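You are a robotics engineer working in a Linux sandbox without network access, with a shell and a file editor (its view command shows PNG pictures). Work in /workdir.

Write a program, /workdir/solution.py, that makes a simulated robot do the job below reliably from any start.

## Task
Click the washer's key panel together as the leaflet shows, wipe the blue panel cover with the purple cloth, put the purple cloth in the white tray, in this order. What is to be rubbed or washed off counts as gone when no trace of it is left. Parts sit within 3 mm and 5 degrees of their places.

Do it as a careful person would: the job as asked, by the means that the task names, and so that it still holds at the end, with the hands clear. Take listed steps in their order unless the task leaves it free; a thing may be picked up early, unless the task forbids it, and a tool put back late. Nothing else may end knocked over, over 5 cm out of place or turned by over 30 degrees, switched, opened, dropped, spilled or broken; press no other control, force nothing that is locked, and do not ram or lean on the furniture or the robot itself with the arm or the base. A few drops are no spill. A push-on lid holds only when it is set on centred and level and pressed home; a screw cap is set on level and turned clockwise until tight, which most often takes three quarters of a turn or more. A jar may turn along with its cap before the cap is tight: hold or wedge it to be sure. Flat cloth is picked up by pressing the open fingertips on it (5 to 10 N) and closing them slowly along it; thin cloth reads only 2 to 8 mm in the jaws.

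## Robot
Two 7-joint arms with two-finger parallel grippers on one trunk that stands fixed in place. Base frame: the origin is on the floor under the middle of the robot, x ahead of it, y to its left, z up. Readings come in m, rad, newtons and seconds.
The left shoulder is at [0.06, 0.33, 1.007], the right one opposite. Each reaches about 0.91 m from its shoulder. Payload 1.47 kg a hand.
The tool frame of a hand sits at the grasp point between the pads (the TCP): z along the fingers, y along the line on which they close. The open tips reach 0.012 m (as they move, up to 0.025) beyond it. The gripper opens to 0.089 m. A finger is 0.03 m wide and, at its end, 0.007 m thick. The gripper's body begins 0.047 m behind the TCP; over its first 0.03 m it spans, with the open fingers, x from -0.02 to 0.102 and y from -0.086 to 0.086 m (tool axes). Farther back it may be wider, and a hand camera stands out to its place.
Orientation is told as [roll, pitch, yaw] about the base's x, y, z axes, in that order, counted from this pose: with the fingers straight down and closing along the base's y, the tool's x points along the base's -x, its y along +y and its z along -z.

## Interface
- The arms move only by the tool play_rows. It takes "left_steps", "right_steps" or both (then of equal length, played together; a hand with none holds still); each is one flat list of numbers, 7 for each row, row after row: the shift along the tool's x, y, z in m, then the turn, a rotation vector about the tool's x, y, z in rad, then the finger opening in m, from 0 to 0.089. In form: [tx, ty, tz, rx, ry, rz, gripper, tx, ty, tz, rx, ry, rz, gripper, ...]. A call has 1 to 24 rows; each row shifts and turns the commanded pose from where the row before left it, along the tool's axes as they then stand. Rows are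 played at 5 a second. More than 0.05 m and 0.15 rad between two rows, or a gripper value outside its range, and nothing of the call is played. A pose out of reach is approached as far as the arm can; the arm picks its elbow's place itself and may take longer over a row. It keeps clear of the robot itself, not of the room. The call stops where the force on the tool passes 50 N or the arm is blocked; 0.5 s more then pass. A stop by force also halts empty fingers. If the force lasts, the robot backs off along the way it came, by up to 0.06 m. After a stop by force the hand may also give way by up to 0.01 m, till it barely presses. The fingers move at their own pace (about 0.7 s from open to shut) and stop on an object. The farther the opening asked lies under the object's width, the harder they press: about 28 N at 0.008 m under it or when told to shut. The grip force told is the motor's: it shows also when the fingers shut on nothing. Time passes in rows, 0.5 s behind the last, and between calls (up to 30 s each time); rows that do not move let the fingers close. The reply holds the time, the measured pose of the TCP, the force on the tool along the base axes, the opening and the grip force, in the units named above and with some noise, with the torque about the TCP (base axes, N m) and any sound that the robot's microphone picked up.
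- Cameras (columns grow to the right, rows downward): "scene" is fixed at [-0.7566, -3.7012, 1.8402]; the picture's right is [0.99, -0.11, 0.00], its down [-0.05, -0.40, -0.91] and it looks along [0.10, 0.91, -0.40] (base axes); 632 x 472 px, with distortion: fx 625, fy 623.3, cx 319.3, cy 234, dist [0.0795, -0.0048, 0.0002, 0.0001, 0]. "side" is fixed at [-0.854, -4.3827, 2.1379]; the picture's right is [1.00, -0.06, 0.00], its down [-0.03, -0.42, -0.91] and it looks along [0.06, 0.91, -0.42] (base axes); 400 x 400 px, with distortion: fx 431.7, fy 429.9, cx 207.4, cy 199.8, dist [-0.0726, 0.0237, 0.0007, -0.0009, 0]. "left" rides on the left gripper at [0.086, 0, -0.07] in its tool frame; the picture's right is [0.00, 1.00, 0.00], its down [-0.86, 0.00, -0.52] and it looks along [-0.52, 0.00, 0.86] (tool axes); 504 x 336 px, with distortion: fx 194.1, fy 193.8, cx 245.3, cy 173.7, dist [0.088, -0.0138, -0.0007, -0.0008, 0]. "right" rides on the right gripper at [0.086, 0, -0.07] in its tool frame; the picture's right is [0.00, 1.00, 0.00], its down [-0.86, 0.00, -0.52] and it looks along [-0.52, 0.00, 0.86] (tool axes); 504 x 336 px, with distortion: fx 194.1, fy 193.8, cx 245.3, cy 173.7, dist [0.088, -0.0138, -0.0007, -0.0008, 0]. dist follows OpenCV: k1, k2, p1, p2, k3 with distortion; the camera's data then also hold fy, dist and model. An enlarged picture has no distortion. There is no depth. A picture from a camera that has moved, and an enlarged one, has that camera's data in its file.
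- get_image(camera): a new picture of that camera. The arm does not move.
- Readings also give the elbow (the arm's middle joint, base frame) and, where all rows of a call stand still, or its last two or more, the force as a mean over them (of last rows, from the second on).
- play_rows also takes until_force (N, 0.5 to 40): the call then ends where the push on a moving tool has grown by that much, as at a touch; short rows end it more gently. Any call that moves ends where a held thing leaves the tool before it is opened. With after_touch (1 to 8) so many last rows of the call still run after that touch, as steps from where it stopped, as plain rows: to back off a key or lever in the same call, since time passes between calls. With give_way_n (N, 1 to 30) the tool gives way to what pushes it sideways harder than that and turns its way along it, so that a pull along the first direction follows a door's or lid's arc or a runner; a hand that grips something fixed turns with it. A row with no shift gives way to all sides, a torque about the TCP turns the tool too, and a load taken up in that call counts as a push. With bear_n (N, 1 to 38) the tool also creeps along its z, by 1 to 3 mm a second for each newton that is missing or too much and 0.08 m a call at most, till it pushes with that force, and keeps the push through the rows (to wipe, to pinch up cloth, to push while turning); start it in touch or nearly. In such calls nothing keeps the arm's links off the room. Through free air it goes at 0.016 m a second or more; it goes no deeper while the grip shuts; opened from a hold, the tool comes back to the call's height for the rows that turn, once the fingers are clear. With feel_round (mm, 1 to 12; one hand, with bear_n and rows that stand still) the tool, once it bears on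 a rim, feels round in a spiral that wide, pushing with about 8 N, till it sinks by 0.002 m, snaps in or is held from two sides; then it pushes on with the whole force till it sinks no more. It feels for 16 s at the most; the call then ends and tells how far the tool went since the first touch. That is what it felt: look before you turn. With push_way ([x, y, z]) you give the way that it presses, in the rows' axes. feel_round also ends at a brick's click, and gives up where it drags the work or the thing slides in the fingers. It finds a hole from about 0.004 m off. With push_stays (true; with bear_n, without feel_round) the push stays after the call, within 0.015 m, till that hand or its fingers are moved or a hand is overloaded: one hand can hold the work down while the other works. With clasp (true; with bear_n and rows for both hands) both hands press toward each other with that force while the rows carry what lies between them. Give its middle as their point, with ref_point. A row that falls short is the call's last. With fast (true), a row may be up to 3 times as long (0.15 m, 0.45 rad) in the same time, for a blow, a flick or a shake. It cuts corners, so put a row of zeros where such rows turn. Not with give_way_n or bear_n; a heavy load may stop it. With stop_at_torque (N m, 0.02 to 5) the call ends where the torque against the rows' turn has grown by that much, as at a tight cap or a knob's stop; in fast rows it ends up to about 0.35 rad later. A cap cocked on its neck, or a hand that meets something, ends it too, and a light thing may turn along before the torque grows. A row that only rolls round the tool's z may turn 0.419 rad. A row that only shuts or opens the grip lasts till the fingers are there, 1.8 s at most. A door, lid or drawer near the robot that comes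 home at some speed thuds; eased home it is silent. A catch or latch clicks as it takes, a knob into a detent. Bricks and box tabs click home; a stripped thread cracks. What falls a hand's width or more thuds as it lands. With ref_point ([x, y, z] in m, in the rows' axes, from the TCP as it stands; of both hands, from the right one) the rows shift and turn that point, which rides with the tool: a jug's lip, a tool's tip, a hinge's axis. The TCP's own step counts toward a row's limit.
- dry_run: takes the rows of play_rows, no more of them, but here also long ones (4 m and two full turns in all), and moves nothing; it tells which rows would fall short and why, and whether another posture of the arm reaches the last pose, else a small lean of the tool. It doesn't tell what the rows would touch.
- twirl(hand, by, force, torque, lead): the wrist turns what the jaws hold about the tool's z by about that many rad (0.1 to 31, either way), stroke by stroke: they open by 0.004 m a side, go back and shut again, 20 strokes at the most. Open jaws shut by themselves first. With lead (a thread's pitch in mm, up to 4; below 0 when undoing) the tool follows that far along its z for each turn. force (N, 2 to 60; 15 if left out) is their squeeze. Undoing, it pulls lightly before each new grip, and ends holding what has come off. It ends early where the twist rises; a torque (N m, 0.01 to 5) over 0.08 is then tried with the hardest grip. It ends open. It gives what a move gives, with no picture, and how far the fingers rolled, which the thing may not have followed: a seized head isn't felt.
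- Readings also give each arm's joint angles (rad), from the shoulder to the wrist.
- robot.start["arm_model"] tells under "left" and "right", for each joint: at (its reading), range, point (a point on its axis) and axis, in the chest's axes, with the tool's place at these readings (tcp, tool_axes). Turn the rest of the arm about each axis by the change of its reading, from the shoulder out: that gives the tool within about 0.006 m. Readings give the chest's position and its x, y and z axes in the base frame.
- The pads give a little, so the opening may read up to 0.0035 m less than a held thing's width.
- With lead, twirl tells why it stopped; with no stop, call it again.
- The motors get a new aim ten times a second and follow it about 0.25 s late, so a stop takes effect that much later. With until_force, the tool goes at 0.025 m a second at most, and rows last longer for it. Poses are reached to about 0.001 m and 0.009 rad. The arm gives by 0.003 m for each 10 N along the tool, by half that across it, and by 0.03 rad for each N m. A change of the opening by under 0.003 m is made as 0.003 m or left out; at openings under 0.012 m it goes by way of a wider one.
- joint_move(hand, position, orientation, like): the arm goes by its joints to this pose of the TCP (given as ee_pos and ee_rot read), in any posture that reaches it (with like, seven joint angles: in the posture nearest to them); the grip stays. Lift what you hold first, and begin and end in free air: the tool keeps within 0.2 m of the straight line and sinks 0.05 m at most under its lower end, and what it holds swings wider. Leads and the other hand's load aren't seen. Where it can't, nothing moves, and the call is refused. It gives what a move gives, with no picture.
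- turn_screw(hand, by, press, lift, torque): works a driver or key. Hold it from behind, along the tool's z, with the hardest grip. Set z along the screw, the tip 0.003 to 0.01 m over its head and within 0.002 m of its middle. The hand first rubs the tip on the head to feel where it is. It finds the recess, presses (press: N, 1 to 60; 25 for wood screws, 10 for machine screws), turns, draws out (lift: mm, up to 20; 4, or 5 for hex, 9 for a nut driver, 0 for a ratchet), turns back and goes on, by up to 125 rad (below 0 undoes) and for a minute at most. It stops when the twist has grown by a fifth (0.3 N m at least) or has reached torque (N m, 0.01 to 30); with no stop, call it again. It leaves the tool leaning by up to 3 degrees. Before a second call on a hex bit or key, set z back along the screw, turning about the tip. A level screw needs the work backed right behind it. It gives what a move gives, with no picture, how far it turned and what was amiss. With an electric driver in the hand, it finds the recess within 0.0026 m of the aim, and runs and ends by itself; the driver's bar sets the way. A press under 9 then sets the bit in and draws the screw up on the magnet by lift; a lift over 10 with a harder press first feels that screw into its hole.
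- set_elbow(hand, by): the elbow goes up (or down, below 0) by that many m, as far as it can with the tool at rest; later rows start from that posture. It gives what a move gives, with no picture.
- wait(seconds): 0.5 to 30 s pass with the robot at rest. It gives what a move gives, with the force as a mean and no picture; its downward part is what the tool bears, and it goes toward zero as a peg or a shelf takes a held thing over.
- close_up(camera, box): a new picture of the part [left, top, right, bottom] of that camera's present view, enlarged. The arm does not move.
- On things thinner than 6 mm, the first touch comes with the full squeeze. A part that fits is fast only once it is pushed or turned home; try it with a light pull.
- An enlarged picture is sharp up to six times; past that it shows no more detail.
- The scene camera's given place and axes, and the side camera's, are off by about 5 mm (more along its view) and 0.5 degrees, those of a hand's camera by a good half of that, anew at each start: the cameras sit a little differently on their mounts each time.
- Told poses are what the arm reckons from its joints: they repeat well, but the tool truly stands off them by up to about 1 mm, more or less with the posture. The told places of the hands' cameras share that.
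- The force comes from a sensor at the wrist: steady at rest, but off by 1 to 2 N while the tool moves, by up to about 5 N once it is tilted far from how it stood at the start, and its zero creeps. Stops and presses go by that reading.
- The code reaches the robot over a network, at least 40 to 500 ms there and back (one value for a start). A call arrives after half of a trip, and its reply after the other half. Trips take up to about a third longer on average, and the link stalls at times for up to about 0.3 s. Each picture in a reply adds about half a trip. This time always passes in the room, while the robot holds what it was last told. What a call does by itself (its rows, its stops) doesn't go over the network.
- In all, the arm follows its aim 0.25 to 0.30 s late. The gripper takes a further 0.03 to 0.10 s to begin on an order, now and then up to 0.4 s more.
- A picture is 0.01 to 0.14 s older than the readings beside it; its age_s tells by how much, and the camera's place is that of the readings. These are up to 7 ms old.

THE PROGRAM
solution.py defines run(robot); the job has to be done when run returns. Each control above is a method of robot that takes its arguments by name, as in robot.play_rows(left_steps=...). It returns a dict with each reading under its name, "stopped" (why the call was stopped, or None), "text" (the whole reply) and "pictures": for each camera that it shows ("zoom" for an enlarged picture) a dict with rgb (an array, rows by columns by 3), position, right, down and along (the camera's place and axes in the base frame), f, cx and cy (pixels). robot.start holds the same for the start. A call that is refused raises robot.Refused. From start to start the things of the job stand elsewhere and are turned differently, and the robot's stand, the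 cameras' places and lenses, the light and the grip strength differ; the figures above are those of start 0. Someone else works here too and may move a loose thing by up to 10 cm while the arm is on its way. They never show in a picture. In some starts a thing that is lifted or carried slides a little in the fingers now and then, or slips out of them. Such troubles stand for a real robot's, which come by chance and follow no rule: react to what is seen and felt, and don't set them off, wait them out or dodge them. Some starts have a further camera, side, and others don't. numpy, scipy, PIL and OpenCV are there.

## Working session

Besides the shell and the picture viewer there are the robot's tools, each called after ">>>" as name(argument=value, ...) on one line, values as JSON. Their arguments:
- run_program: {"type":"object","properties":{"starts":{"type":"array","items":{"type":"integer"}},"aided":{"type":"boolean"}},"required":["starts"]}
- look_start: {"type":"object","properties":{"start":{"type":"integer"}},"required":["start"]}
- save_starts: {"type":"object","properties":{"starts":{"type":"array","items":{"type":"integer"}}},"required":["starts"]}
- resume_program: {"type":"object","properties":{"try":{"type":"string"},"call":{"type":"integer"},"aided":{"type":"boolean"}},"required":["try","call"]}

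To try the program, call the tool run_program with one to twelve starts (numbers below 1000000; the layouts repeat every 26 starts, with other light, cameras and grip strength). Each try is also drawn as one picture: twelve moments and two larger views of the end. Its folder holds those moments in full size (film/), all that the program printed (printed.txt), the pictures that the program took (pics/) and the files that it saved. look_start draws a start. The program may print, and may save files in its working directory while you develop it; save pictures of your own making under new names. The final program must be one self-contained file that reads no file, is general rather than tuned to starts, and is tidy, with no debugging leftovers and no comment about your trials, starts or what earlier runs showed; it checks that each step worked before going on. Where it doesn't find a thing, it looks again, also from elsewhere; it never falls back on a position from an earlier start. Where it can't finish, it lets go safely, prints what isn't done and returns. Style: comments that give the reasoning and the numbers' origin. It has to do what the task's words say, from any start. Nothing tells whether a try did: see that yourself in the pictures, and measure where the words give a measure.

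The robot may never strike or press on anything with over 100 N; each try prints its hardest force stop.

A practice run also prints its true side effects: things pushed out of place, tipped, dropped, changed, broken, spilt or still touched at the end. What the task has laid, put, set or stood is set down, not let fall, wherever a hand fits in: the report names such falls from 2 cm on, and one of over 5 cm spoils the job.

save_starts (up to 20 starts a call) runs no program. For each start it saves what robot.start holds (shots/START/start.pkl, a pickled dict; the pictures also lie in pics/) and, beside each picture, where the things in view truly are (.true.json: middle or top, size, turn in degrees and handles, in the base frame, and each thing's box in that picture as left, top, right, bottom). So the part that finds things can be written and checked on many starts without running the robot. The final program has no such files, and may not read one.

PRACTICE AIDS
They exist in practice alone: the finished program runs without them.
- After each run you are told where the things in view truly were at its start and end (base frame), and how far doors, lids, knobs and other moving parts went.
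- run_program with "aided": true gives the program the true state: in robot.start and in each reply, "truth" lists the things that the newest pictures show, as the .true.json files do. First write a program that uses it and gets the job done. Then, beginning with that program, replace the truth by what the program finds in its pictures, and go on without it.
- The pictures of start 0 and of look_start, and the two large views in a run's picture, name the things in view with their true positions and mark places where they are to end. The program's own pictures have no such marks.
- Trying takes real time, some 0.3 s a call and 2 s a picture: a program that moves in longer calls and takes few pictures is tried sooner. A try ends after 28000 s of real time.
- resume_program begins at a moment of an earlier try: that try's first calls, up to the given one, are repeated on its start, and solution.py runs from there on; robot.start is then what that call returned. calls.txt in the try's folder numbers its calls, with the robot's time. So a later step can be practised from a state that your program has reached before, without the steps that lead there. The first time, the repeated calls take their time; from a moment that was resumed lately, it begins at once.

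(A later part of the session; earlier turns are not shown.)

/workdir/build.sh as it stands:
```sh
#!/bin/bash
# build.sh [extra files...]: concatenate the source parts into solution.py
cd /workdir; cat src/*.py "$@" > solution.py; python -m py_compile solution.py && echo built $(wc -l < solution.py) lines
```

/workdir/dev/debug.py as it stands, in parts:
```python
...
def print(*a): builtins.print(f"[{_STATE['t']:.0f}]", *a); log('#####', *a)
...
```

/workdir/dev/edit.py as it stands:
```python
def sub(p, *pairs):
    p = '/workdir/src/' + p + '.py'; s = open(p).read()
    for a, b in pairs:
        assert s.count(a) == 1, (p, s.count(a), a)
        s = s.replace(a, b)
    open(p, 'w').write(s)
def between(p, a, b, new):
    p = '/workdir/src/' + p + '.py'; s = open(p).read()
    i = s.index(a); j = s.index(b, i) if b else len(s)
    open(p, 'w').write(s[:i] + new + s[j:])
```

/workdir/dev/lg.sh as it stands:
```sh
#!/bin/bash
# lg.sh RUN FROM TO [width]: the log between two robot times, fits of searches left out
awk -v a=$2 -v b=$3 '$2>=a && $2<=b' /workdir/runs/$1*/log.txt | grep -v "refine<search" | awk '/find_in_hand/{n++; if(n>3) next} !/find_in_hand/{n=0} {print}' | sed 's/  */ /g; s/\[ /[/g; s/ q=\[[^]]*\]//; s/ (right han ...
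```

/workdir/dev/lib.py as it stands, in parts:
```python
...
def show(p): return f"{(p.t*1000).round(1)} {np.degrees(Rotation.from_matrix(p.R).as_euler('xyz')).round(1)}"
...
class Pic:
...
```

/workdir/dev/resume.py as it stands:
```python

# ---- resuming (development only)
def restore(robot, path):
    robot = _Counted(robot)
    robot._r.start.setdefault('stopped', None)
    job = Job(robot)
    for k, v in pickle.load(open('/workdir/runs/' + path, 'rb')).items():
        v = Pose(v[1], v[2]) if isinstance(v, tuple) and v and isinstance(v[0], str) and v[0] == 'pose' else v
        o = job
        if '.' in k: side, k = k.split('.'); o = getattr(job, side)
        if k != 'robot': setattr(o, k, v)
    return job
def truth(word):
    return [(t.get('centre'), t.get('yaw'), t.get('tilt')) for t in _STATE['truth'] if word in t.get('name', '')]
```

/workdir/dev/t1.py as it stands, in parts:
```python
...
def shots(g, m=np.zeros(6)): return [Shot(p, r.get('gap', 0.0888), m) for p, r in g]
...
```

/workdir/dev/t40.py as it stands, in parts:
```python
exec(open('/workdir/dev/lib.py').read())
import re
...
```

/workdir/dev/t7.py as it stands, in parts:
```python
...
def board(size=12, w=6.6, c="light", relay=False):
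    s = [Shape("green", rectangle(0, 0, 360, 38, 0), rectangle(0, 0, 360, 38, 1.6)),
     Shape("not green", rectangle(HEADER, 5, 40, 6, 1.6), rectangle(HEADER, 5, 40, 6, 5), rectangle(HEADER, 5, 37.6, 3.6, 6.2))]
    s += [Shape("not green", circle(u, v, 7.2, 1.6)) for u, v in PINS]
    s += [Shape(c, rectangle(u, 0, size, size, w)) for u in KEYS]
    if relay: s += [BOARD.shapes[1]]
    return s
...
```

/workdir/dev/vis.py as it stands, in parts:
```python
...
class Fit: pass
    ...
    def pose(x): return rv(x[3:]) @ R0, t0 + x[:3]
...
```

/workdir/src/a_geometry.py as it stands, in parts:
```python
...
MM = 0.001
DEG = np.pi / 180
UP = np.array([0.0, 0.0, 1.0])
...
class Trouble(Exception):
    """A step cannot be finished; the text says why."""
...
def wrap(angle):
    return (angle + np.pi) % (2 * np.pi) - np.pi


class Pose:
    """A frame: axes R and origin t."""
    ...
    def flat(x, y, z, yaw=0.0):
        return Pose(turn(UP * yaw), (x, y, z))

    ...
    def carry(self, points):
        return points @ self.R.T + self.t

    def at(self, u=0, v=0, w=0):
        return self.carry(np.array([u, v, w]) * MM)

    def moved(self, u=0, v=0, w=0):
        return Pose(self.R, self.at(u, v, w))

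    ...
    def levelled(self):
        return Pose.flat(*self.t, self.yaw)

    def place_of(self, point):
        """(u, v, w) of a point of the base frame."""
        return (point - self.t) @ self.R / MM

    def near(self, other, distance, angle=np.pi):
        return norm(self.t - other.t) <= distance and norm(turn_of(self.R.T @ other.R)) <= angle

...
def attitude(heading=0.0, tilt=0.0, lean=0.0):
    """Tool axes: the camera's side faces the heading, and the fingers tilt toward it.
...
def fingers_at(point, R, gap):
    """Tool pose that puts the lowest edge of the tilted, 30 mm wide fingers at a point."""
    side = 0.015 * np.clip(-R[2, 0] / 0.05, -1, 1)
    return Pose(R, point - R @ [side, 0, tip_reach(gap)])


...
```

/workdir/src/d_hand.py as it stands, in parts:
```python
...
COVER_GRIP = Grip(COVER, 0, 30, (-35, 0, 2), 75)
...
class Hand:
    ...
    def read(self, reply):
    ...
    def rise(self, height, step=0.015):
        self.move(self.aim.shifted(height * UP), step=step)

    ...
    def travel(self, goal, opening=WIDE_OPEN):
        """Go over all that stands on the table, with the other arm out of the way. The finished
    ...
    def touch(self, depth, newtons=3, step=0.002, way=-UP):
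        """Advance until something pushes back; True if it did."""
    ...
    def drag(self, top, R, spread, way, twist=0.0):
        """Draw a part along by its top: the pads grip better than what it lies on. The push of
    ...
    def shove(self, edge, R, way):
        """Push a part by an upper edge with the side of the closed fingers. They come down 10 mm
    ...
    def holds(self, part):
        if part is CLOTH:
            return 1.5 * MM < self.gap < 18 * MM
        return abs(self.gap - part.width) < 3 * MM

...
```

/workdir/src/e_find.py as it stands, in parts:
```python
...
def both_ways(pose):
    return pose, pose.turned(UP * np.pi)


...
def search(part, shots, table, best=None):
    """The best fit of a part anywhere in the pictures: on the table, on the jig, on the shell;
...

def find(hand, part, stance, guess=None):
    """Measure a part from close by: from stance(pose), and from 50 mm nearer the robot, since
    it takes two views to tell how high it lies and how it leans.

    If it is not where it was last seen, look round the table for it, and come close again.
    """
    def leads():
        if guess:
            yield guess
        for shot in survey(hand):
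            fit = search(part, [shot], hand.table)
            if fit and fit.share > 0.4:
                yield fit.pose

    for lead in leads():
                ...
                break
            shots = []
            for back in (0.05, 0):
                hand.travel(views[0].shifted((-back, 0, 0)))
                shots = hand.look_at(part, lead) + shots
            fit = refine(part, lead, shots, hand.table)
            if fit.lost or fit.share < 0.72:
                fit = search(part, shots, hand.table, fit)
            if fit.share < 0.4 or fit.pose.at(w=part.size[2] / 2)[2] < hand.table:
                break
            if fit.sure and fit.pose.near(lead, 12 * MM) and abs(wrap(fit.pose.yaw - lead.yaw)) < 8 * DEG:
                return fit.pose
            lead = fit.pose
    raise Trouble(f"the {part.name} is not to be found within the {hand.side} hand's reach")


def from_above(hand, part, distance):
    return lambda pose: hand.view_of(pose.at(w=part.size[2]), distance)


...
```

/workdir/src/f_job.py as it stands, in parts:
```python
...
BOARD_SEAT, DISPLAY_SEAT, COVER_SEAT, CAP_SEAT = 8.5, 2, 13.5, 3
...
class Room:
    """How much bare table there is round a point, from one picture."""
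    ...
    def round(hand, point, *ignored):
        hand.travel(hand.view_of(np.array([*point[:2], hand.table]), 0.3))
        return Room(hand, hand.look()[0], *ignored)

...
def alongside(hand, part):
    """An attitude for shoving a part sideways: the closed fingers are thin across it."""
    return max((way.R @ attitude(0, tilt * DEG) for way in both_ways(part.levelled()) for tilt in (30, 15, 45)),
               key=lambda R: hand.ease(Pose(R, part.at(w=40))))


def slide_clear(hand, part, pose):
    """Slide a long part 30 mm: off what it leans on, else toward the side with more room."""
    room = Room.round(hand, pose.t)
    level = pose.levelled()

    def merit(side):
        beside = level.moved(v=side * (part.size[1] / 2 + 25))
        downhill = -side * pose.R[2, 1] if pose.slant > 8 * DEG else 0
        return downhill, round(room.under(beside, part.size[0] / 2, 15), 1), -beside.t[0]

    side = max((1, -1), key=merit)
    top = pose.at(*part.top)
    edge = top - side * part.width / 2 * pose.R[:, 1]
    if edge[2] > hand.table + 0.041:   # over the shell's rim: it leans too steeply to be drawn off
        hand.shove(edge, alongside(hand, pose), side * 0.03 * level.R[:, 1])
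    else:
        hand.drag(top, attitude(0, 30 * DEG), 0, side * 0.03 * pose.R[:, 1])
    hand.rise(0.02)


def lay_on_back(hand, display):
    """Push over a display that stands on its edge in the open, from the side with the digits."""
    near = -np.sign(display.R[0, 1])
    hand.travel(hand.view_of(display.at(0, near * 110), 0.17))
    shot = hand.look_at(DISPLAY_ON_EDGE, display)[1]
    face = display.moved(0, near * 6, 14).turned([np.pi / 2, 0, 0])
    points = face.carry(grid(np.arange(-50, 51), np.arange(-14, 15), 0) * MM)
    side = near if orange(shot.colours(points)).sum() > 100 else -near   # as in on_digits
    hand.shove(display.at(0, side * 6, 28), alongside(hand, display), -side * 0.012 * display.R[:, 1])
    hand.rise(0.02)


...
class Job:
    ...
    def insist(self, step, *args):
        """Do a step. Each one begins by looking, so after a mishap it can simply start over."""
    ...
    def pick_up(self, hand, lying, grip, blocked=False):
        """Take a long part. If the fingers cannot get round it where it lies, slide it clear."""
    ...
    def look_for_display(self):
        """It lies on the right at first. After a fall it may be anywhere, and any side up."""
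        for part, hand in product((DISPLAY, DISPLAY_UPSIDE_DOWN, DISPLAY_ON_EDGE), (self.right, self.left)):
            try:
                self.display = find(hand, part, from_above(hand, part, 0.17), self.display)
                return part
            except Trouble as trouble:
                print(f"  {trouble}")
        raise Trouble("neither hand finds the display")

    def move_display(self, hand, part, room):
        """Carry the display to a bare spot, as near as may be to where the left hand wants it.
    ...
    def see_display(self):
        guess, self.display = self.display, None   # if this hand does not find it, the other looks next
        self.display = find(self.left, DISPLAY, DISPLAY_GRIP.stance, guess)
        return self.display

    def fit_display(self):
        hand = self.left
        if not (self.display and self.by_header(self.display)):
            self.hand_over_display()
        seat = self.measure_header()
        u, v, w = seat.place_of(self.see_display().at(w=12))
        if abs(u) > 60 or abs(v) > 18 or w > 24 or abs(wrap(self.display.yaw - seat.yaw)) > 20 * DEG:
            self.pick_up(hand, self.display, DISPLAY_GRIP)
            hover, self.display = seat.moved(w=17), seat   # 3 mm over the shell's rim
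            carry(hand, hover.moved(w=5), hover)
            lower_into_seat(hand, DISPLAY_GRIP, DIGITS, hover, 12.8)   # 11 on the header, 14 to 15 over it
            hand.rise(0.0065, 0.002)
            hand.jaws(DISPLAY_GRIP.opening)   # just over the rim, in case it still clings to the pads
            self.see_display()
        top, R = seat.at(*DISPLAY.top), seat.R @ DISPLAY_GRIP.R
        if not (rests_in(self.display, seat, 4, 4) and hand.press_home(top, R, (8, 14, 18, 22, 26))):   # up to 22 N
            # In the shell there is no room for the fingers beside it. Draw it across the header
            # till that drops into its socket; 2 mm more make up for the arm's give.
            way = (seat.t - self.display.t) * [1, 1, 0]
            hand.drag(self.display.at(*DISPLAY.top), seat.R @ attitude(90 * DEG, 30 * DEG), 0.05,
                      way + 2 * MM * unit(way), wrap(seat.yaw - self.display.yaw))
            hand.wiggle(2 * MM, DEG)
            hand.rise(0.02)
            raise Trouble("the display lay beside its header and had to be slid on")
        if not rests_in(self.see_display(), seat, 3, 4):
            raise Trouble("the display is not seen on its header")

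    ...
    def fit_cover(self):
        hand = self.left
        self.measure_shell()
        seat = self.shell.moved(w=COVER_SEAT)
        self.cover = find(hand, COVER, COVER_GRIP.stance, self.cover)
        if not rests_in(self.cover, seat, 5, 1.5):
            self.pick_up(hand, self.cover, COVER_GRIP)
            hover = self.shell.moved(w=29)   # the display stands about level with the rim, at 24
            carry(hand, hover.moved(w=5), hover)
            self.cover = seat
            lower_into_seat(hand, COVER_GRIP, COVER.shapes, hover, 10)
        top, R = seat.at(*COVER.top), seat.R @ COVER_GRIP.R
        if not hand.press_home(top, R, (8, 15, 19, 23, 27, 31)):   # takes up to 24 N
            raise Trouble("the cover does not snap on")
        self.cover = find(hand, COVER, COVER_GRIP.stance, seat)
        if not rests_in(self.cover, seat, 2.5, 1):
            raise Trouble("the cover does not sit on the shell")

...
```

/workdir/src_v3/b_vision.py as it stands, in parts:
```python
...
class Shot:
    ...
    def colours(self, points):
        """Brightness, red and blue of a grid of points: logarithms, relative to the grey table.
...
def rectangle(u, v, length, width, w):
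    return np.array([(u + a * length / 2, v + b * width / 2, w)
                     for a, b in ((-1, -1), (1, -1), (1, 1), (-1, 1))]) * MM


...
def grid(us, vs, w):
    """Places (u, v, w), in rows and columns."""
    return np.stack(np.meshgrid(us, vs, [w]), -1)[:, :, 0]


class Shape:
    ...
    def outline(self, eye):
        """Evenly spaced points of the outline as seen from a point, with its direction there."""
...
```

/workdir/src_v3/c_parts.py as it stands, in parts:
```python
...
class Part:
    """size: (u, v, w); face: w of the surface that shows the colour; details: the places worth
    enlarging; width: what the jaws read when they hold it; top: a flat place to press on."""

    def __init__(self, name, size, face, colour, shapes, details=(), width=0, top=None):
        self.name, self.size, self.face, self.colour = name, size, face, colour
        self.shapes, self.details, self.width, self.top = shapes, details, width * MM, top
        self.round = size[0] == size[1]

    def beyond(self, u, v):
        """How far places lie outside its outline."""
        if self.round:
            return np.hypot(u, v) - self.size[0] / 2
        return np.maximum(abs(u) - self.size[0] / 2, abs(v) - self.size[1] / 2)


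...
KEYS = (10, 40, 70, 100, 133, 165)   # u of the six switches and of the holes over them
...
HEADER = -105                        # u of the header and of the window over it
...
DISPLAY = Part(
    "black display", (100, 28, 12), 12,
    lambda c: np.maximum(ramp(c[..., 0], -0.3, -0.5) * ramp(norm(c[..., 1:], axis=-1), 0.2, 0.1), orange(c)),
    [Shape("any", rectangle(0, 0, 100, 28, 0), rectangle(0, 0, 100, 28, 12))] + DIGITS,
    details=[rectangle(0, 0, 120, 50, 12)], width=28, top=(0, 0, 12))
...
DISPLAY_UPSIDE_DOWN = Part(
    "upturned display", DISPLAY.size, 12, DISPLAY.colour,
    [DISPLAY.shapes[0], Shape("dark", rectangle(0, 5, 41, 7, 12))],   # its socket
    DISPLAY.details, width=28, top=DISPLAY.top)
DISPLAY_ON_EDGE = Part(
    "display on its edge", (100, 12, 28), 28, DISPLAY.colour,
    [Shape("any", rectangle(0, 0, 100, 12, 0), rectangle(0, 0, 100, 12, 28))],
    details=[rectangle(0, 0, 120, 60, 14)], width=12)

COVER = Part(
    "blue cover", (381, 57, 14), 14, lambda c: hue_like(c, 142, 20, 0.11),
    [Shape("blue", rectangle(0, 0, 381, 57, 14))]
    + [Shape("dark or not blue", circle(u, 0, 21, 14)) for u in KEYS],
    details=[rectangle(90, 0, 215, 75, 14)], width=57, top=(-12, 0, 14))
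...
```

```bash
cd /workdir && cp -r src src_v4 && cat > dev/e53.py <<'E'
from edit import *
sub('d_hand', ("abs(self.gap - part.width) < 3 * MM", "abs(self.gap - part.width) < 2 * MM"))
sub('e_find',
    ("def find(hand, part, stance, guess=None):", "def find(hand, part, stance, guess=None, least=0.0):"),
    ("""    If it is not where it was last seen, look round the table for it, and come close again.
""", """    If it is not where it was last seen, look round the table for it, and come close again.
    least: the share of its outline that must be found, where the usual one is not enough.
"""),
    ("            if fit.share < 0.4 or fit.pose.at(w=part.size[2] / 2)[2] < hand.table:\n                break\n"
     "            if fit.sure and fit.pose.near(lead, 12 * MM) and abs(wrap(fit.pose.yaw - lead.yaw)) < 8 * DEG:\n",
     "            if fit.share < 0.4 or fit.pose.at(w=part.size[2] / 2)[2] < hand.table:\n                break\n"
     "            steady = fit.pose.near(lead, 12 * MM) and abs(wrap(fit.pose.yaw - lead.yaw)) < 8 * DEG\n"
     "            if steady and fit.sure and fit.share > least:\n"))
sub('f_job',
    ('''    """An attitude for shoving a part sideways: the closed fingers are thin across it."""
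    return max((way.R @ attitude(0, tilt * DEG) for way in both_ways(part.levelled()) for tilt in (30, 15, 45)),''',
     '''    """An attitude for pushing a part sideways: the closed fingers are thin across it."""
    return max((way.R @ attitude(0, tilt * DEG) for way in both_ways(part) for tilt in (30, 15, 45)),'''),
    ('''        hand.shove(edge, alongside(hand, pose), side * 0.03 * level.R[:, 1])
    else:
''', '''        hand.shove(edge, alongside(hand, level), side * 0.03 * level.R[:, 1])
    elif part is COVER and pose.slant > 8 * DEG:   # on that slope the tips slip: a corner goes into a hole
        hand.drag(pose.at(KEYS[0], 0, 10), alongside(hand, pose), 0, side * 0.03 * pose.R[:, 1])
    else:
'''),
    ("alongside(hand, display), -side", "alongside(hand, display.levelled()), -side"),
    ('''        """It lies on the right at first. After a fall it may be anywhere, and any side up."""
        for part, hand in product((DISPLAY, DISPLAY_UPSIDE_DOWN, DISPLAY_ON_EDGE), (self.right, self.left)):
            try:
                self.display = find(hand, part, from_above(hand, part, 0.17), self.display)
''', '''        """It lies on the right at first. After a fall it may be anywhere, and any side up.
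        Its back fits with a share of 0.9, but with 0.6 also on a display that stands on edge."""
        for part, hand in product((DISPLAY, DISPLAY_UPSIDE_DOWN, DISPLAY_ON_EDGE), (self.right, self.left)):
            try:
                least = 0.75 if part is DISPLAY_UPSIDE_DOWN else 0
                self.display = find(hand, part, from_above(hand, part, 0.17), self.display, least)
'''),
    ('''    def fit_display(self):
''', '''    def lift_out_display(self):
        """With one edge on the board and its back on the rim, the display leans by 30 degrees or
        more and cannot be drawn flat. Closing just over the rim, the jaws stand it on that edge."""
        middle = self.display.at(0, 7 * np.sign(self.display.R[2, 1]), 9)
        self.display = Pose.flat(*middle[:2], self.board.at(w=1.6)[2], self.display.yaw)
        self.move_display(self.left, DISPLAY_ON_EDGE, Room.round(self.left, middle))
        lay_on_back(self.right, self.display)

    def fit_display(self):
'''),
    ('''            self.see_display()
        top, R = seat.at(*DISPLAY.top)''', '''            self.see_display()
        if self.display.slant > 28 * DEG:
            self.lift_out_display()
            raise Trouble("the display leant on the rim and had to be lifted out")
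        top, R = seat.at(*DISPLAY.top)'''),
    ('''            self.pick_up(hand, self.cover, COVER_GRIP)
''', '''            # Side by side their middles are 53 mm apart; the far finger needs 15 mm more.
            beside = 48 < abs(self.shell.place_of(self.cover.at(*COVER_GRIP.point))[1]) < 68
            self.pick_up(hand, self.cover, COVER_GRIP, blocked=beside)
'''))
E
cd dev && python e53.py && cd .. && cat > dev/ex29.py <<'E'
D, C = [('fit_display',)], [('fit_cover',)]
CASES = {328.7: ('053_start89/state_153.pkl', C), 203.3: ('053_start92/state_90.pkl', D), 236.5: ('053_start91/state_72.pkl', D)}
def run(robot):
    t = min(CASES, key=lambda t: abs(t - robot.start['time'])); path, steps = CASES[t]
    job = restore(robot, path); _STATE['limit'] = 330
    if steps is D: job.display = job.board.moved(HEADER, 0, 2)
    try:
        for name, *args in steps:
            job.insist(getattr(job, name), *args); print('Done', name)
    except (Trouble, _Enough) as t: print('gave up', t)
E
./build.sh dev/debug.py dev/resume.py dev/ex29.py; dev/lg.sh 053_start91 235 239 150 | head -5; sed -n '143,147p' runs/053_start91/calls.txt | cut -c1-100
```

```text
built 1951 lines
 144 235.2 L carry<fit_display n=4 p=[722.2 108.2 817.5] a=[-89.9 19.9 -0.1] d=[0. -0.2 -1. ] gap=0.0 F=[0.1 0.6 -0.5] e=0.31
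 144 235.2 ##### the black display slipped out of the fingers
 145 236.9 L withdraw<insist n=5 p=[722.4 108.2 828.7] a=[-89.9 19.9 -0.1] d=[0.2 -0.2 -1. ] gap=0.0 F=[0.7 0.5 -0.4] e=0.31
 146 238.8 L travel<measure_header n=6 p=[758.8 207.1 861.1] a=[-89.9 20.2 0.2] d=[-1.1 0.9 -1.7] gap=88.9 F=[0.5 0.2 -0.3] e=0.34
 148 238.8 PIC 37 left measure_header<fit_display [(332, 504)]
143 233.3 s play_rows
144 235.2 s play_rows
145 236.9 s play_rows
146 238.8 s play_rows
147 239.0 s get_image
```

>>> resume_program(try="runs/053_start89", call=171, aided=true)

```text
start 89: the program ran to its end; ended at 542 s after 97 calls; force stops 0; side effects: none; picture: runs/054_start89/film.png
truly, at the start (base frame, m): green circuit board middle [0.651, 0.132, 0.747], turned -88.0 degrees; black display block middle [0.765, -0.233, 0.746], turned -96.0 degrees; blue panel cover middle [0.561, 0.012, 0.747], turned -87.0 degrees; silver key cap middle [0.711, -0.308, 0.75], turned 175.0 degrees; silver key cap middle [0.634, -0.19, 0.75], turned -154.0 degrees; silver key cap middle [0.702, -0.207, 0.75], turned 158.0 degrees; silver key cap middle [0.646, -0.146, 0.75], turned 175.0 degrees; red key cap middle [0.64, -0.241, 0.75], turned -170.0 degrees; green key cap middle [0.599, -0.29, 0.75], turned 149.0 degrees; purple cloth middle [0.62, 0.382, 0.743], its own corners [[0.53, 0.426, 0.742], [0.531, 0.425, 0.745], [0.71, 0.421, 0.745], [0.709, 0.424, 0.742]], 56% lying open; panel tray top [0.86, 0.385, 0.744], turned -90.0 degrees; white tray middle [0.86, 0.385, 0.755], turned -90.0 degrees; beige panel shell middle [0.76, 0.05, 0.764], turned -90.0 degrees
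truly, at the end (base frame, m): green circuit board middle [0.761, 0.05, 0.767], turned -90.0 degrees; black display block middle [0.761, 0.155, 0.769], turned -90.0 degrees; blue panel cover middle [0.76, 0.05, 0.772], turned -90.0 degrees; silver key cap middle [0.711, -0.308, 0.75], turned 175.0 degrees; silver key cap middle [0.634, -0.19, 0.75], turned -154.0 degrees; silver key cap middle [0.702, -0.207, 0.75], turned 158.0 degrees; silver key cap middle [0.637, -0.145, 0.75], turned 172.0 degrees; red key cap middle [0.64, -0.241, 0.75], turned -170.0 degrees; green key cap middle [0.599, -0.29, 0.75], turned 149.0 degrees; purple cloth middle [0.62, 0.382, 0.743], its own corners [[0.53, 0.426, 0.742], [0.531, 0.425, 0.745], [0.71, 0.421, 0.745], [0.709, 0.424, 0.742]], 56% lying open; panel tray top [0.86, 0.385, 0.744], turned -90.0 degrees; beige panel shell middle [0.76, 0.05, 0.764], turned -90.0 degrees; leaflet middle [1.0, -0.001, 0.873], turned -103.0 degrees; white tray middle [0.86, 0.385, 0.755], turned -90.0 degrees
[412]   the blue cover had to be slid clear first
[541] Done fit_cover
```

>>> resume_program(try="runs/053_start92", call=134, aided=true)

```text
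start 92: the program ran to its end; ended at 681 s after 307 calls; force stops 0; side effects: none; picture: runs/055_start92/film.png
truly, at the start (base frame, m): green circuit board middle [0.658, 0.096, 0.747], turned -90.0 degrees; black display block middle [0.733, -0.302, 0.746], turned -97.0 degrees; blue panel cover middle [0.576, 0.07, 0.747], turned -85.0 degrees; silver key cap middle [0.605, -0.159, 0.75], turned 157.0 degrees; silver key cap middle [0.67, -0.217, 0.75], turned -154.0 degrees; silver key cap middle [0.661, -0.39, 0.75], turned 177.0 degrees; silver key cap middle [0.638, -0.27, 0.75], turned 169.0 degrees; red key cap middle [0.561, -0.188, 0.75], turned 175.0 degrees; green key cap middle [0.644, -0.338, 0.75], turned -163.0 degrees; purple cloth middle [0.62, 0.382, 0.743], its own corners [[0.53, 0.426, 0.742], [0.531, 0.425, 0.745], [0.71, 0.421, 0.745], [0.709, 0.424, 0.742]], 56% lying open; panel tray top [0.86, 0.385, 0.744], turned -90.0 degrees; beige panel shell middle [0.76, 0.05, 0.764], turned -90.0 degrees
truly, at the end (base frame, m): green circuit board middle [0.761, 0.048, 0.767], turned -90.0 degrees; black display block middle [0.752, 0.133, 0.775], turned -90.0 degrees; blue panel cover middle [0.576, 0.07, 0.747], turned -85.0 degrees; silver key cap middle [0.605, -0.159, 0.75], turned 157.0 degrees; silver key cap middle [0.67, -0.217, 0.75], turned -154.0 degrees; silver key cap middle [0.661, -0.39, 0.75], turned 177.0 degrees; silver key cap middle [0.638, -0.27, 0.75], turned 169.0 degrees; red key cap middle [0.561, -0.188, 0.75], turned 175.0 degrees; green key cap middle [0.644, -0.338, 0.75], turned -163.0 degrees; purple cloth middle [0.62, 0.382, 0.743], its own corners [[0.53, 0.426, 0.742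], [0.531, 0.425, 0.745], [0.71, 0.421, 0.745], [0.709, 0.424, 0.742]], 56% lying open; panel tray top [0.86, 0.385, 0.744], turned -90.0 degrees; beige panel shell middle [0.761, 0.049, 0.764], turned -90.0 degrees; leaflet middle [1.005, 0.01, 0.873], turned -77.0 degrees; white tray middle [0.86, 0.385, 0.755], turned -90.0 degrees
[238]   the jaws did not close on the display on its edge
[270]   the jaws did not close on the display on its edge
[301]   the jaws did not close on the display on its edge
[333]   the jaws did not close on the display on its edge
[365]   the jaws did not close on the display on its edge
[397]   the jaws did not close on the display on its edge
[428]   the jaws did not close on the display on its edge
[460]   the jaws did not close on the display on its edge
[492]   the jaws did not close on the display on its edge
[523]   the jaws did not close on the display on its edge
[555]   the jaws did not close on the display on its edge
[585]   the jaws did not close on the display on its edge
[616]   the jaws did not close on the display on its edge
[648]   the jaws did not close on the display on its edge
[679]   the jaws did not close on the display on its edge
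[681] gave up 15 tries have failed
```

>>> resume_program(try="runs/053_start91", call=145, aided=true)

```text
start 91: the program ran to its end; ended at 873 s after 330 calls; force stops 0; side effects: none; picture: runs/056_start91/film.png
truly, at the start (base frame, m): green circuit board middle [0.677, 0.131, 0.747], turned -91.0 degrees; black display block middle [0.719, -0.253, 0.746], turned -82.0 degrees; blue panel cover middle [0.572, 0.057, 0.747], turned -93.0 degrees; silver key cap middle [0.563, -0.257, 0.75], turned -158.0 degrees; silver key cap middle [0.643, -0.213, 0.75], turned -150.0 degrees; silver key cap middle [0.552, -0.333, 0.75], turned 143.0 degrees; silver key cap middle [0.627, -0.277, 0.75], turned -165.0 degrees; red key cap middle [0.667, -0.119, 0.75], turned -159.0 degrees; green key cap middle [0.54, -0.205, 0.75], turned -156.0 degrees; purple cloth middle [0.62, 0.382, 0.743], its own corners [[0.529, 0.426, 0.742], [0.531, 0.425, 0.745], [0.71, 0.421, 0.745], [0.708, 0.424, 0.742]], 56% lying open; panel tray top [0.86, 0.385, 0.744], turned -90.0 degrees
truly, at the end (base frame, m): green circuit board middle [0.76, 0.05, 0.767], turned -90.0 degrees; black display block middle [0.69, 0.111, 0.754], turned -89.0 degrees; blue panel cover middle [0.572, 0.057, 0.747], turned -93.0 degrees; silver key cap middle [0.563, -0.257, 0.75], turned -158.0 degrees; silver key cap middle [0.643, -0.213, 0.75], turned -150.0 degrees; silver key cap middle [0.552, -0.333, 0.75], turned 143.0 degrees; silver key cap middle [0.627, -0.277, 0.75], turned -165.0 degrees; red key cap middle [0.667, -0.119, 0.75], turned -159.0 degrees; green key cap middle [0.54, -0.205, 0.75], turned -156.0 degrees; purple cloth middle [0.62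, 0.382, 0.743], its own corners [[0.529, 0.426, 0.742], [0.531, 0.425, 0.745], [0.71, 0.421, 0.745], [0.708, 0.424, 0.742]], 56% lying open; panel tray top [0.86, 0.385, 0.744], turned -90.0 degrees; beige panel shell middle [0.76, 0.05, 0.764], turned -90.0 degrees; leaflet middle [1.008, 0.03, 0.873], turned -97.0 degrees; white tray middle [0.86, 0.385, 0.755], turned -90.0 degrees
[297]   the black display is not to be found within the left hand's reach
[345]   the black display is not to be found within the right hand's reach
[393]   the black display is not to be found within the left hand's reach
[492]   the upturned display is not to be found within the right hand's reach
[633]   the upturned display is not to be found within the left hand's reach
[667]   the fingers met something on the way to the display on its edge
[727]   the black display is not to be found within the right hand's reach
[791]   the black display is not to be found within the left hand's reach
[873] gave up
```

```bash
cd /workdir && dev/lg.sh 055_start92 215 272 170 | grep -v "PIC\|fit board\|travel<find\|measure_header" | head -24; echo; dev/lg.sh 056_start91 633 668 190 | grep -v "travel<find\|survey" | tail -18
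```

```text
 16 217.2 fit display refine<find [746. 139.4 771.1] [-38.1 -0.6 -90.1] moved [-0.1 0.2 -0.2] [-0.3 0.1 -0. ] share 0.92 lost 0 n 810
 17 221.7 L travel<round n=16 p=[709.1 138.8 935.8] a=[-0.1 31.1 0.4] d=[0. -0.7 0.2] gap=88.9 F=[0.6 -0.7 -0.6] e=0.25
 19 224.5 L travel<round n=9 p=[584. -52.5 935.5] a=[0.2 31.1 -0.2] d=[-0.1 -0.9 -0.1] gap=88.9 F=[0.6 -0.6 -0.3] e=0.20
 21 229.7 L travel<move_display n=17 p=[746.3 135.1 830. ] a=[-90.2 9.9 0. ] d=[0.2 0. 0.1] gap=28.8 F=[-0.7 -0.1 -0.1] e=0.29
 22 231.2 L take<pick_up n=4 p=[746.1 135.1 830.5] a=[-90.1 9.9 0. ] d=[0. 0. -0.2] gap=28.8 F=[-0.2 -0.5 -0.1] e=0.29
 23 233.0 L touch<take n=6 p=[745.9 135.2 807.2] a=[-90.1 9.9 0. ] d=[-0.2 0.1 0.6] gap=28.8 F=[-0.3 -0.3 0.1] e=0.28
 24 234.1 L take<pick_up n=2 p=[745.9 135.2 807.1] a=[-90.1 9.9 0.1] d=[-0.2 0.1 0.5] gap=28.8 F=[-0.6 -0.3 0.1] e=0.28
 25 235.9 L jaws<take n=4 p=[746.1 134.6 814.7] a=[-90.1 9.8 0.2] d=[0. -0.5 8.1] gap=0.0 F=[-5.9 0.5 9.1] e=0.28
 26 238.4 L jaws<take n=4 p=[746.1 134.6 814.4] a=[-90.1 9.9 0.1] d=[0. -0.5 7.8] gap=28.8 F=[-0.1 0. -0.2] e=0.28
 26 238.4 ##### the jaws did not close on the display on its edge
 27 240.2 L withdraw<insist n=6 p=[745.8 135.7 830.6] a=[-90.1 9.9 0.1] d=[-0.3 0.6 0.7] gap=28.8 F=[-0.2 -0.3 -0.2] e=0.28
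 36 246.1 fit display refine<find [752.1 138.2 745. ] [7.3 1.1 -89.6] moved [1.3 6. -16.6] [7.3 1.1 0.4] share 0.31 lost 7 n 270
 36 246.1 fit display refine<find [750.9 137.9 739. ] [0.1 -0. -90.1] moved [0.1 0.4 -0.9] [0.1 -0. -0.4] share 0.31 lost 7 n 272
 37 253.1 L travel<round n=16 p=[712.4 139.2 936. ] a=[-0.2 31. -0. ] d=[0.5 0.4 0.4] gap=88.9 F=[0.7 -0.5 -0.6] e=0.25
 39 255.9 L travel<round n=9 p=[583.8 -51.9 935.9] a=[0. 31. 0.] d=[-0.3 -0.3 0.3] gap=88.9 F=[0.4 -0.6 -0.3] e=0.20
 41 260.9 L travel<move_display n=17 p=[748.9 134.2 829.9] a=[-90.1 9.9 0.1] d=[-0. -0.2 -0. ] gap=29.3 F=[-0.6 -0.1 -0.1] e=0.28
 42 262.3 L take<pick_up n=4 p=[748.9 134.1 829.9] a=[-90.1 9.9 0.1] d=[-0. -0.3 -0.6] gap=29.3 F=[-0.5 -0.4 -0.1] e=0.28
 43 264.2 L touch<take n=6 p=[748.3 134. 806.4] a=[-90.1 9.9 0.1] d=[-0.6 -0.2 0.2] gap=29.3 F=[-0.7 -0.5 0. ] e=0.28
 44 265.2 L take<pick_up n=2 p=[748.4 133.9 806.8] a=[-90.1 9.9 0.1] d=[-0.5 -0.3 0.6] gap=29.3 F=[-0.8 -0.5 -0.1] e=0.28
 45 266.9 L jaws<take n=4 p=[748.3 133.3 815.4] a=[-90. 9.8 0.2] d=[-0.6 -0.9 9.2] gap=0.0 F=[-7.5 0.8 11.2] e=0.28
 46 269.5 L jaws<take n=4 p=[747.7 133.1 816.4] a=[-90. 9.8 0. ] d=[-1.2 -1.1 10.2] gap=28.8 F=[-0.4 -0.3 -0.1] e=0.28
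 46 269.5 ##### the jaws did not close on the display on its edge
 47 271.3 L withdraw<insist n=6 p=[748.7 133.9 829.8] a=[-90. 9.8 0. ] d=[-0.2 -0.3 -0.1] gap=28.8 F=[-0.4 0. 0.2] e=0.28

 222 636.3 L park<travel n=6 p=[666.8 108.9 899.6] a=[-0.1 25.9 0.2] d=[0.7 -0.3 -0.1] gap=88.9 F=[0.4 -0.1 -0.1] e=0.30
 228 645.2 PIC 78 right find<look_for_display [(332, 504)]
 231 647.4 PIC 79 right find<look_for_display [(332, 504)]
 231 647.4 fit other refine<find [720.8 -29. 753.1] [-24.7 -0.2 -90.1] moved [0.3 -12.5 9.8] [-16. 1.4 0.6] share 0.65 lost 0 n 182
 234 650.4 PIC 80 right find<look_for_display [(332, 504)]
 237 652.6 PIC 81 right find<look_for_display [(332, 504)]
 237 652.6 fit other refine<find [720.7 -28. 752.3] [-25.5 -0.2 -90.1] moved [-1. 0.3 -0.8] [-0.8 -0. -0. ] share 0.68 lost 0 n 190
 238 655.9 R travel<round n=6 p=[684.2 -27.5 937.1] a=[0.2 30.8 -0.3] d=[0.4 0.5 0.6] gap=88.9 F=[-0.1 0.2 0.2] e=-0.26
 239 655.9 PIC 82 right round<hand_over_display []
 240 658.3 R travel<round n=6 p=[582.6 -52.4 936.1] a=[0.2 31.1 -0.2] d=[-0. 0.5 -0.4] gap=88.9 F=[0.1 0.3 -0.2] e=-0.28
 241 658.3 PIC 83 right round<move_display []
 242 663.8 R travel<move_display n=12 p=[734.6 -39.1 830.7] a=[44.1 28.9 25.3] d=[-0.2 0.1 -0.1] gap=58.9 F=[0.2 -0.1 0.2] e=-0.35
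 243 665.3 R take<pick_up n=4 p=[745.1 -39.3 818.2] a=[44.6 28.9 25.3] d=[-0. -0.2 -0.3] gap=58.9 F=[0.4 -0.1 0.4] e=-0.34
 244 667.1 R touch<take n=6 p=[740.7 -39.8 809. ] a=[44.6 29.1 25. ] d=[0. 0. 0.] gap=58.9 F=[0.1 0. 0.3] e=-0.34 stopped in row 5 
 244 667.1 ##### the fingers met something on the way to the display on its edge
```

```bash
cd /workdir && grep "PIC" runs/056_start91/log.txt | awk '{print $4,$5,$6}' | tr '\n' ';' | cut -c1-1500; cat > dev/t41.py <<'E'
exec(open('/workdir/dev/lib.py').read())
import re
from multiprocessing import Pool
refine0 = refine
def refine(part, start, shots, table):
    fit = refine0(part, start, shots, table)
    if part is DISPLAY_ON_EDGE and fit.pose.slant > 10 * DEG: fit.share = fit.count = 0
    return fit
def dark(part, fit, shot):
    pts = fit.pose.carry(grid(np.arange(-45, 46, 3), np.linspace(-0.4, 0.4, 5) * part.size[1], part.face) * MM)
    return part.colour(shot.colours(pts)).mean()
def work(j):
    run, ns = j; P = [Pic(run, n) for n in ns]; shots = sum((p.shots for p in P), []); out = f'{run} {ns} {P[0].side}'
    for part in (DISPLAY_UPSIDE_DOWN, DISPLAY_ON_EDGE):
        f = search(part, shots, P[0].table)
        out += f' | {show(f.pose)} s {f.share:.2f} n {f.count} dark {dark(part, f, shots[0]):.2f}' if f else ' | none'
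    return re.sub(' +', ' ', out)
jobs = [('053_start91', (n,)) for n in range(45, 55)] + [('056_start91', (81, 80)), ('053_start91', (70, 69)), ('053_start91', (57, 56)), ('053_start91', (61, 60)),
        ('043_start70', (15, 14)), ('048_start70', (35, 34)), ('053_start93', (94, 93)), ('053_start96', (47, 46))]
with Pool(2) as p:
    for o in p.map(work, jobs): print(o)
E
echo; python dev/t41.py
```

```text
1 left measure_header<fit_display;2 left find<see_display;3 left find<see_display;4 left survey<leads;5 left survey<leads;6 left survey<leads;7 left survey<leads;8 left survey<leads;9 right survey<leads;10 right survey<leads;11 right survey<leads;12 right survey<leads;13 right survey<leads;14 left survey<leads;15 left survey<leads;16 left survey<leads;17 left survey<leads;18 left survey<leads;19 right survey<leads;20 right find<look_for_display;21 right find<look_for_display;22 right survey<leads;23 right find<look_for_display;24 right find<look_for_display;25 right find<look_for_display;26 right find<look_for_display;27 right find<look_for_display;28 right find<look_for_display;29 right survey<leads;30 right find<look_for_display;31 right find<look_for_display;32 right find<look_for_display;33 right find<look_for_display;34 right find<look_for_display;35 right find<look_for_display;36 right survey<leads;37 right find<look_for_display;38 right find<look_for_display;39 right survey<leads;40 right find<look_for_display;41 right find<look_for_display;42 left survey<leads;43 left find<look_for_display;44 left find<look_for_display;45 left find<look_for_display;46 left find<look_for_display;47 left find<look_for_display;48 left find<look_for_display;49 left survey<leads;50 left find<look_for_display;51 left find<look_for_display;52 left find<look_for_display;53 left find<look_for_display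;54 left find<look_for_display;55 left find<look_for_display;56 left survey<leads;57 left find<

053_start91 (45,) right | [695.8 83.5 759.9] [ 0. 0. -89.1] s 0.56 n 85 dark 0.97 | [729.6 -29.9 749.1] [ 5.9 -1.8 90.8] s 0.71 n 99 dark 0.71
053_start91 (46,) right | [812.9 273.2 745.8] [1.4 1.8 1.7] s 0.66 n 155 dark 0.90 | [835.4 275.4 733.3] [ 7.7 -0.9 -1.2] s 0.63 n 88 dark 1.00
053_start91 (47,) right | [699.4 76. 768.9] [36.8 -5. 89.5] s 0.58 n 120 dark 0.97 | [711.7 100.5 767.4] [-8.3 2.3 90.2] s 0.85 n 69 dark 0.99
053_start91 (48,) right | none | [ 754.1 -134.2 740.5] [-4.7 6.4 6.5] s 0.61 n 85 dark 0.59
053_start91 (49,) right | [717.2 87. 776. ] [ 0. 0. 89.9] s 0.75 n 177 dark 0.59 | [697.5 44.9 797.9] [ 9.5 0. 90. ] s 0.79 n 110 dark 0.72
053_start91 (50,) left | [692.8 110.1 748.4] [30.5 -4.2 91.1] s 0.61 n 144 dark 0.96 | [690. 109.3 738.7] [ 0. 0. 90.6] s 0.84 n 117 dark 1.00
053_start91 (51,) left | [698.6 121.2 774.2] [33.7 -4.3 89.5] s 0.71 n 168 dark 0.88 | [690.6 107.8 738.4] [ 0. 0. 90.8] s 0.77 n 108 dark 0.93
053_start91 (52,) left | [701.4 151.5 740.1] [ 46. 4.7 -88.8] s 0.63 n 149 dark 0.63 | [729.3 -9.8 743.6] [ 7.6 1. 89.6] s 0.76 n 106 dark 0.65
053_start91 (53,) left | [698.9 108.2 734.2] [ 2.7 0.6 89.9] s 0.71 n 167 dark 0.85 | [789.2 251.5 757. ] [-4.5 1.3 1.1] s 0.57 n 80 dark 0.73
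053_start91 (54,) left | [722.9 95.3 764.8] [ 9.4 2.7 88.8] s 0.69 n 164 dark 0.57 | [711.2 33.7 772.5] [21.8 -1. 90.5] s 0.00 n 0 dark 0.64
056_start91 (81, 80) right | [697.7 113.9 750.4] [28.6 -2.8 90.2] s 0.49 n 213 dark 0.83 | [708. 31. 731.8] [ 0. 0. 89.6] s 0.50 n 134 dark 0.33
053_start91 (70, 69) left | [697.3 108.9 753.8] [ 0. 0. 90.8] s 0.57 n 264 dark 0.88 | [689.5 108.8 738.9] [ 0. 0. 90.7] s 0.86 n 242 dark 0.93
053_start91 (57, 56) right | [704. 114.1 734.3] [ 40.2 0.5 -89.4] s 0.56 n 262 dark 0.98 | [607.4 62. 726.6] [ 0. 0. 87.3] s 0.60 n 168 dark 0.71
053_start91 (61, 60) right | [806.1 265.5 751.4] [-16.4 2.1 2.2] s 0.61 n 218 dark 0.98 | [690. 111.1 740.5] [ 0. 0. 90.6] s 0.93 n 261 dark 1.00
043_start70 (15, 14) right | [670. 7.4 741.6] [ 0. 0. 103.2] s 0.97 n 447 dark 1.00 | [712.8 18.5 784.1] [ 6.6 0.3 89.8] s 0.68 n 149 dark 0.63
048_start70 (35, 34) right | [629.4 -41.1 741.6] [ 0. 0. -90.5] s 0.94 n 432 dark 1.00 | [709.7 55.1 778.5] [ 0. 0. 90.] s 0.84 n 96 dark 0.84
053_start93 (94, 93) right | [676.2 143.9 741.2] [ 0. 0. 56.9] s 0.96 n 443 dark 1.00 | [732.6 34. 748.8] [ 0. 0. 90.] s 0.58 n 160 dark 0.79
053_start96 (47, 46) right | [ 682.4 -208.3 741.6] [ 25.5 -0.1 -69.8] s 0.55 n 260 dark 0.92 | [ 675.4 -206.1 742.1] [ 0. 0. 110.2] s 0.84 n 235 dark 0.92
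```

```bash
cd /workdir && cat > dev/e54.py <<'E'
from edit import *
sub('c_parts',
    ('''    enlarging; width: what the jaws read when they hold it; top: a flat place to press on."""

    def __init__(self, name, size, face, colour, shapes, details=(), width=0, top=None):
        self.name, self.size, self.face, self.colour = name, size, face, colour
''', '''    enlarging; width: what the jaws read when they hold it; top: a flat place to press on;
    plain: it shows little but its outline."""

    def __init__(self, name, size, face, colour, shapes, details=(), width=0, top=None, plain=False):
        self.name, self.size, self.face, self.colour, self.plain = name, size, face, colour, plain
'''),
    ("DISPLAY.details, width=28, top=DISPLAY.top)", "DISPLAY.details, width=28, top=DISPLAY.top, plain=True)"),
    ("details=[rectangle(0, 0, 120, 60, 14)], width=12)", "details=[rectangle(0, 0, 120, 60, 14)], width=12, plain=True)"))
sub('e_find',
    ("def find(hand, part, stance, guess=None, least=0.0):", '''def beyond_doubt(part, fit, shot):
    """A plain dark box half fits on shadows and on the jig's edges, and also the wrong side up.
    In its true pose 0.8 or more of its outline is found, and 0.9 or more of its top is dark."""
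    span = np.linspace(-0.4, 0.4, 15)
    top = fit.pose.carry(grid(span * part.size[0], span * part.size[1], part.face) * MM)
    return fit.share > 0.75 and part.colour(shot.colours(top)).mean() > 0.87


def find(hand, part, stance, guess=None):'''),
    ("    least: the share of its outline that must be found, where the usual one is not enough.\n", ""),
    ('''            steady = fit.pose.near(lead, 12 * MM) and abs(wrap(fit.pose.yaw - lead.yaw)) < 8 * DEG
            if steady and fit.sure and fit.share > least:
                return fit.pose
''', '''            if fit.sure and fit.pose.near(lead, 12 * MM) and abs(wrap(fit.pose.yaw - lead.yaw)) < 8 * DEG:
                if part.plain and not beyond_doubt(part, fit, shots[0]):
                    break
                return fit.pose
'''))
sub('f_job',
    ('''any side up.
        Its back fits with a share of 0.9, but with 0.6 also on a display that stands on edge."""''', '''any side up."""'''),
    ('''                least = 0.75 if part is DISPLAY_UPSIDE_DOWN else 0
''', ''), ("self.display, least)", "self.display)"))
between('f_job', "    def lift_out_display(self):", "    def fit_display(self):", '''    def lift_out_display(self):
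        """With one edge on the board and its back on the rim, the display leans by 30 degrees or
        more, and the header keeps it from being drawn flat. One finger pushes that edge to the
        wall, till the display stands there 14 mm proud of the rim; so it can be taken."""
        hand, level = self.left, self.display.levelled()
        side = np.sign(self.display.R[2, 1])
        edge, outward = self.display.at(0, -14 * side, 12), side * level.R[:, 1]
        hand.travel(fingers_at(edge + 0.026 * outward + 0.02 * UP, alongside(hand, level), 0.06), 0.06)
        if hand.touch(0.026, 2):   # 4 mm clear of the edge, down to the header or nearly to the board
            hand.rise(0.001)
        hand.touch(0.022, way=outward)
        hand.rise(0.03)
        u, v, _ = self.shell.place_of(level.t)
        self.display = self.shell.moved(u, 16 * np.sign(v), BOARD_SEAT + 1.6)
        self.move_display(hand, DISPLAY_ON_EDGE, Room.round(hand, level.t))
        lay_on_back(self.right, self.display)

''')
E
cd dev && python e54.py && cd .. && sed -i 's/_STATE\[.limit.\] = 330/_STATE["limit"] = 200 if t == 203.3 else 480/' dev/ex29.py && ./build.sh dev/debug.py dev/resume.py dev/ex29.py
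```

```text
built 1967 lines
```

>>> resume_program(try="runs/053_start92", call=134, aided=true)

```text
start 92: the program ran to its end; ended at 644 s after 200 calls; force stops 0; side effects: none; picture: runs/057_start92/film.png
truly, at the start (base frame, m): green circuit board middle [0.658, 0.096, 0.747], turned -90.0 degrees; black display block middle [0.733, -0.302, 0.746], turned -97.0 degrees; blue panel cover middle [0.576, 0.07, 0.747], turned -85.0 degrees; silver key cap middle [0.605, -0.159, 0.75], turned 157.0 degrees; silver key cap middle [0.67, -0.217, 0.75], turned -154.0 degrees; silver key cap middle [0.661, -0.39, 0.75], turned 177.0 degrees; silver key cap middle [0.638, -0.27, 0.75], turned 169.0 degrees; red key cap middle [0.561, -0.188, 0.75], turned 175.0 degrees; green key cap middle [0.644, -0.338, 0.75], turned -163.0 degrees; purple cloth middle [0.62, 0.382, 0.743], its own corners [[0.53, 0.426, 0.742], [0.531, 0.425, 0.745], [0.71, 0.421, 0.745], [0.709, 0.424, 0.742]], 56% lying open; panel tray top [0.86, 0.385, 0.744], turned -90.0 degrees; beige panel shell middle [0.76, 0.05, 0.764], turned -90.0 degrees
truly, at the end (base frame, m): green circuit board middle [0.76, 0.049, 0.767], turned -90.0 degrees; black display block middle [0.662, -0.08, 0.754], turned -89.0 degrees; blue panel cover middle [0.576, 0.07, 0.747], turned -85.0 degrees; silver key cap middle [0.605, -0.159, 0.75], turned 157.0 degrees; silver key cap middle [0.67, -0.217, 0.75], turned -154.0 degrees; silver key cap middle [0.638, -0.27, 0.75], turned 169.0 degrees; purple cloth middle [0.62, 0.382, 0.743], its own corners [[0.53, 0.426, 0.742], [0.531, 0.425, 0.745], [0.71, 0.421, 0.745], [0.709, 0.424, 0.742]], 56% lying open; panel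 tray top [0.86, 0.385, 0.744], turned -90.0 degrees; beige panel shell middle [0.76, 0.049, 0.764], turned -90.0 degrees; leaflet middle [1.005, 0.01, 0.873], turned -77.0 degrees; white tray middle [0.86, 0.385, 0.755], turned -90.0 degrees
[252]   the jaws did not close on the display on its edge
[297]   the jaws did not close on the display on its edge
[339]   the jaws did not close on the display on its edge
[405]   the right arm cannot reach that far
[484]   the black display is not to be found within the right hand's reach
[585]   the black display is not to be found within the left hand's reach
[643] gave up
```

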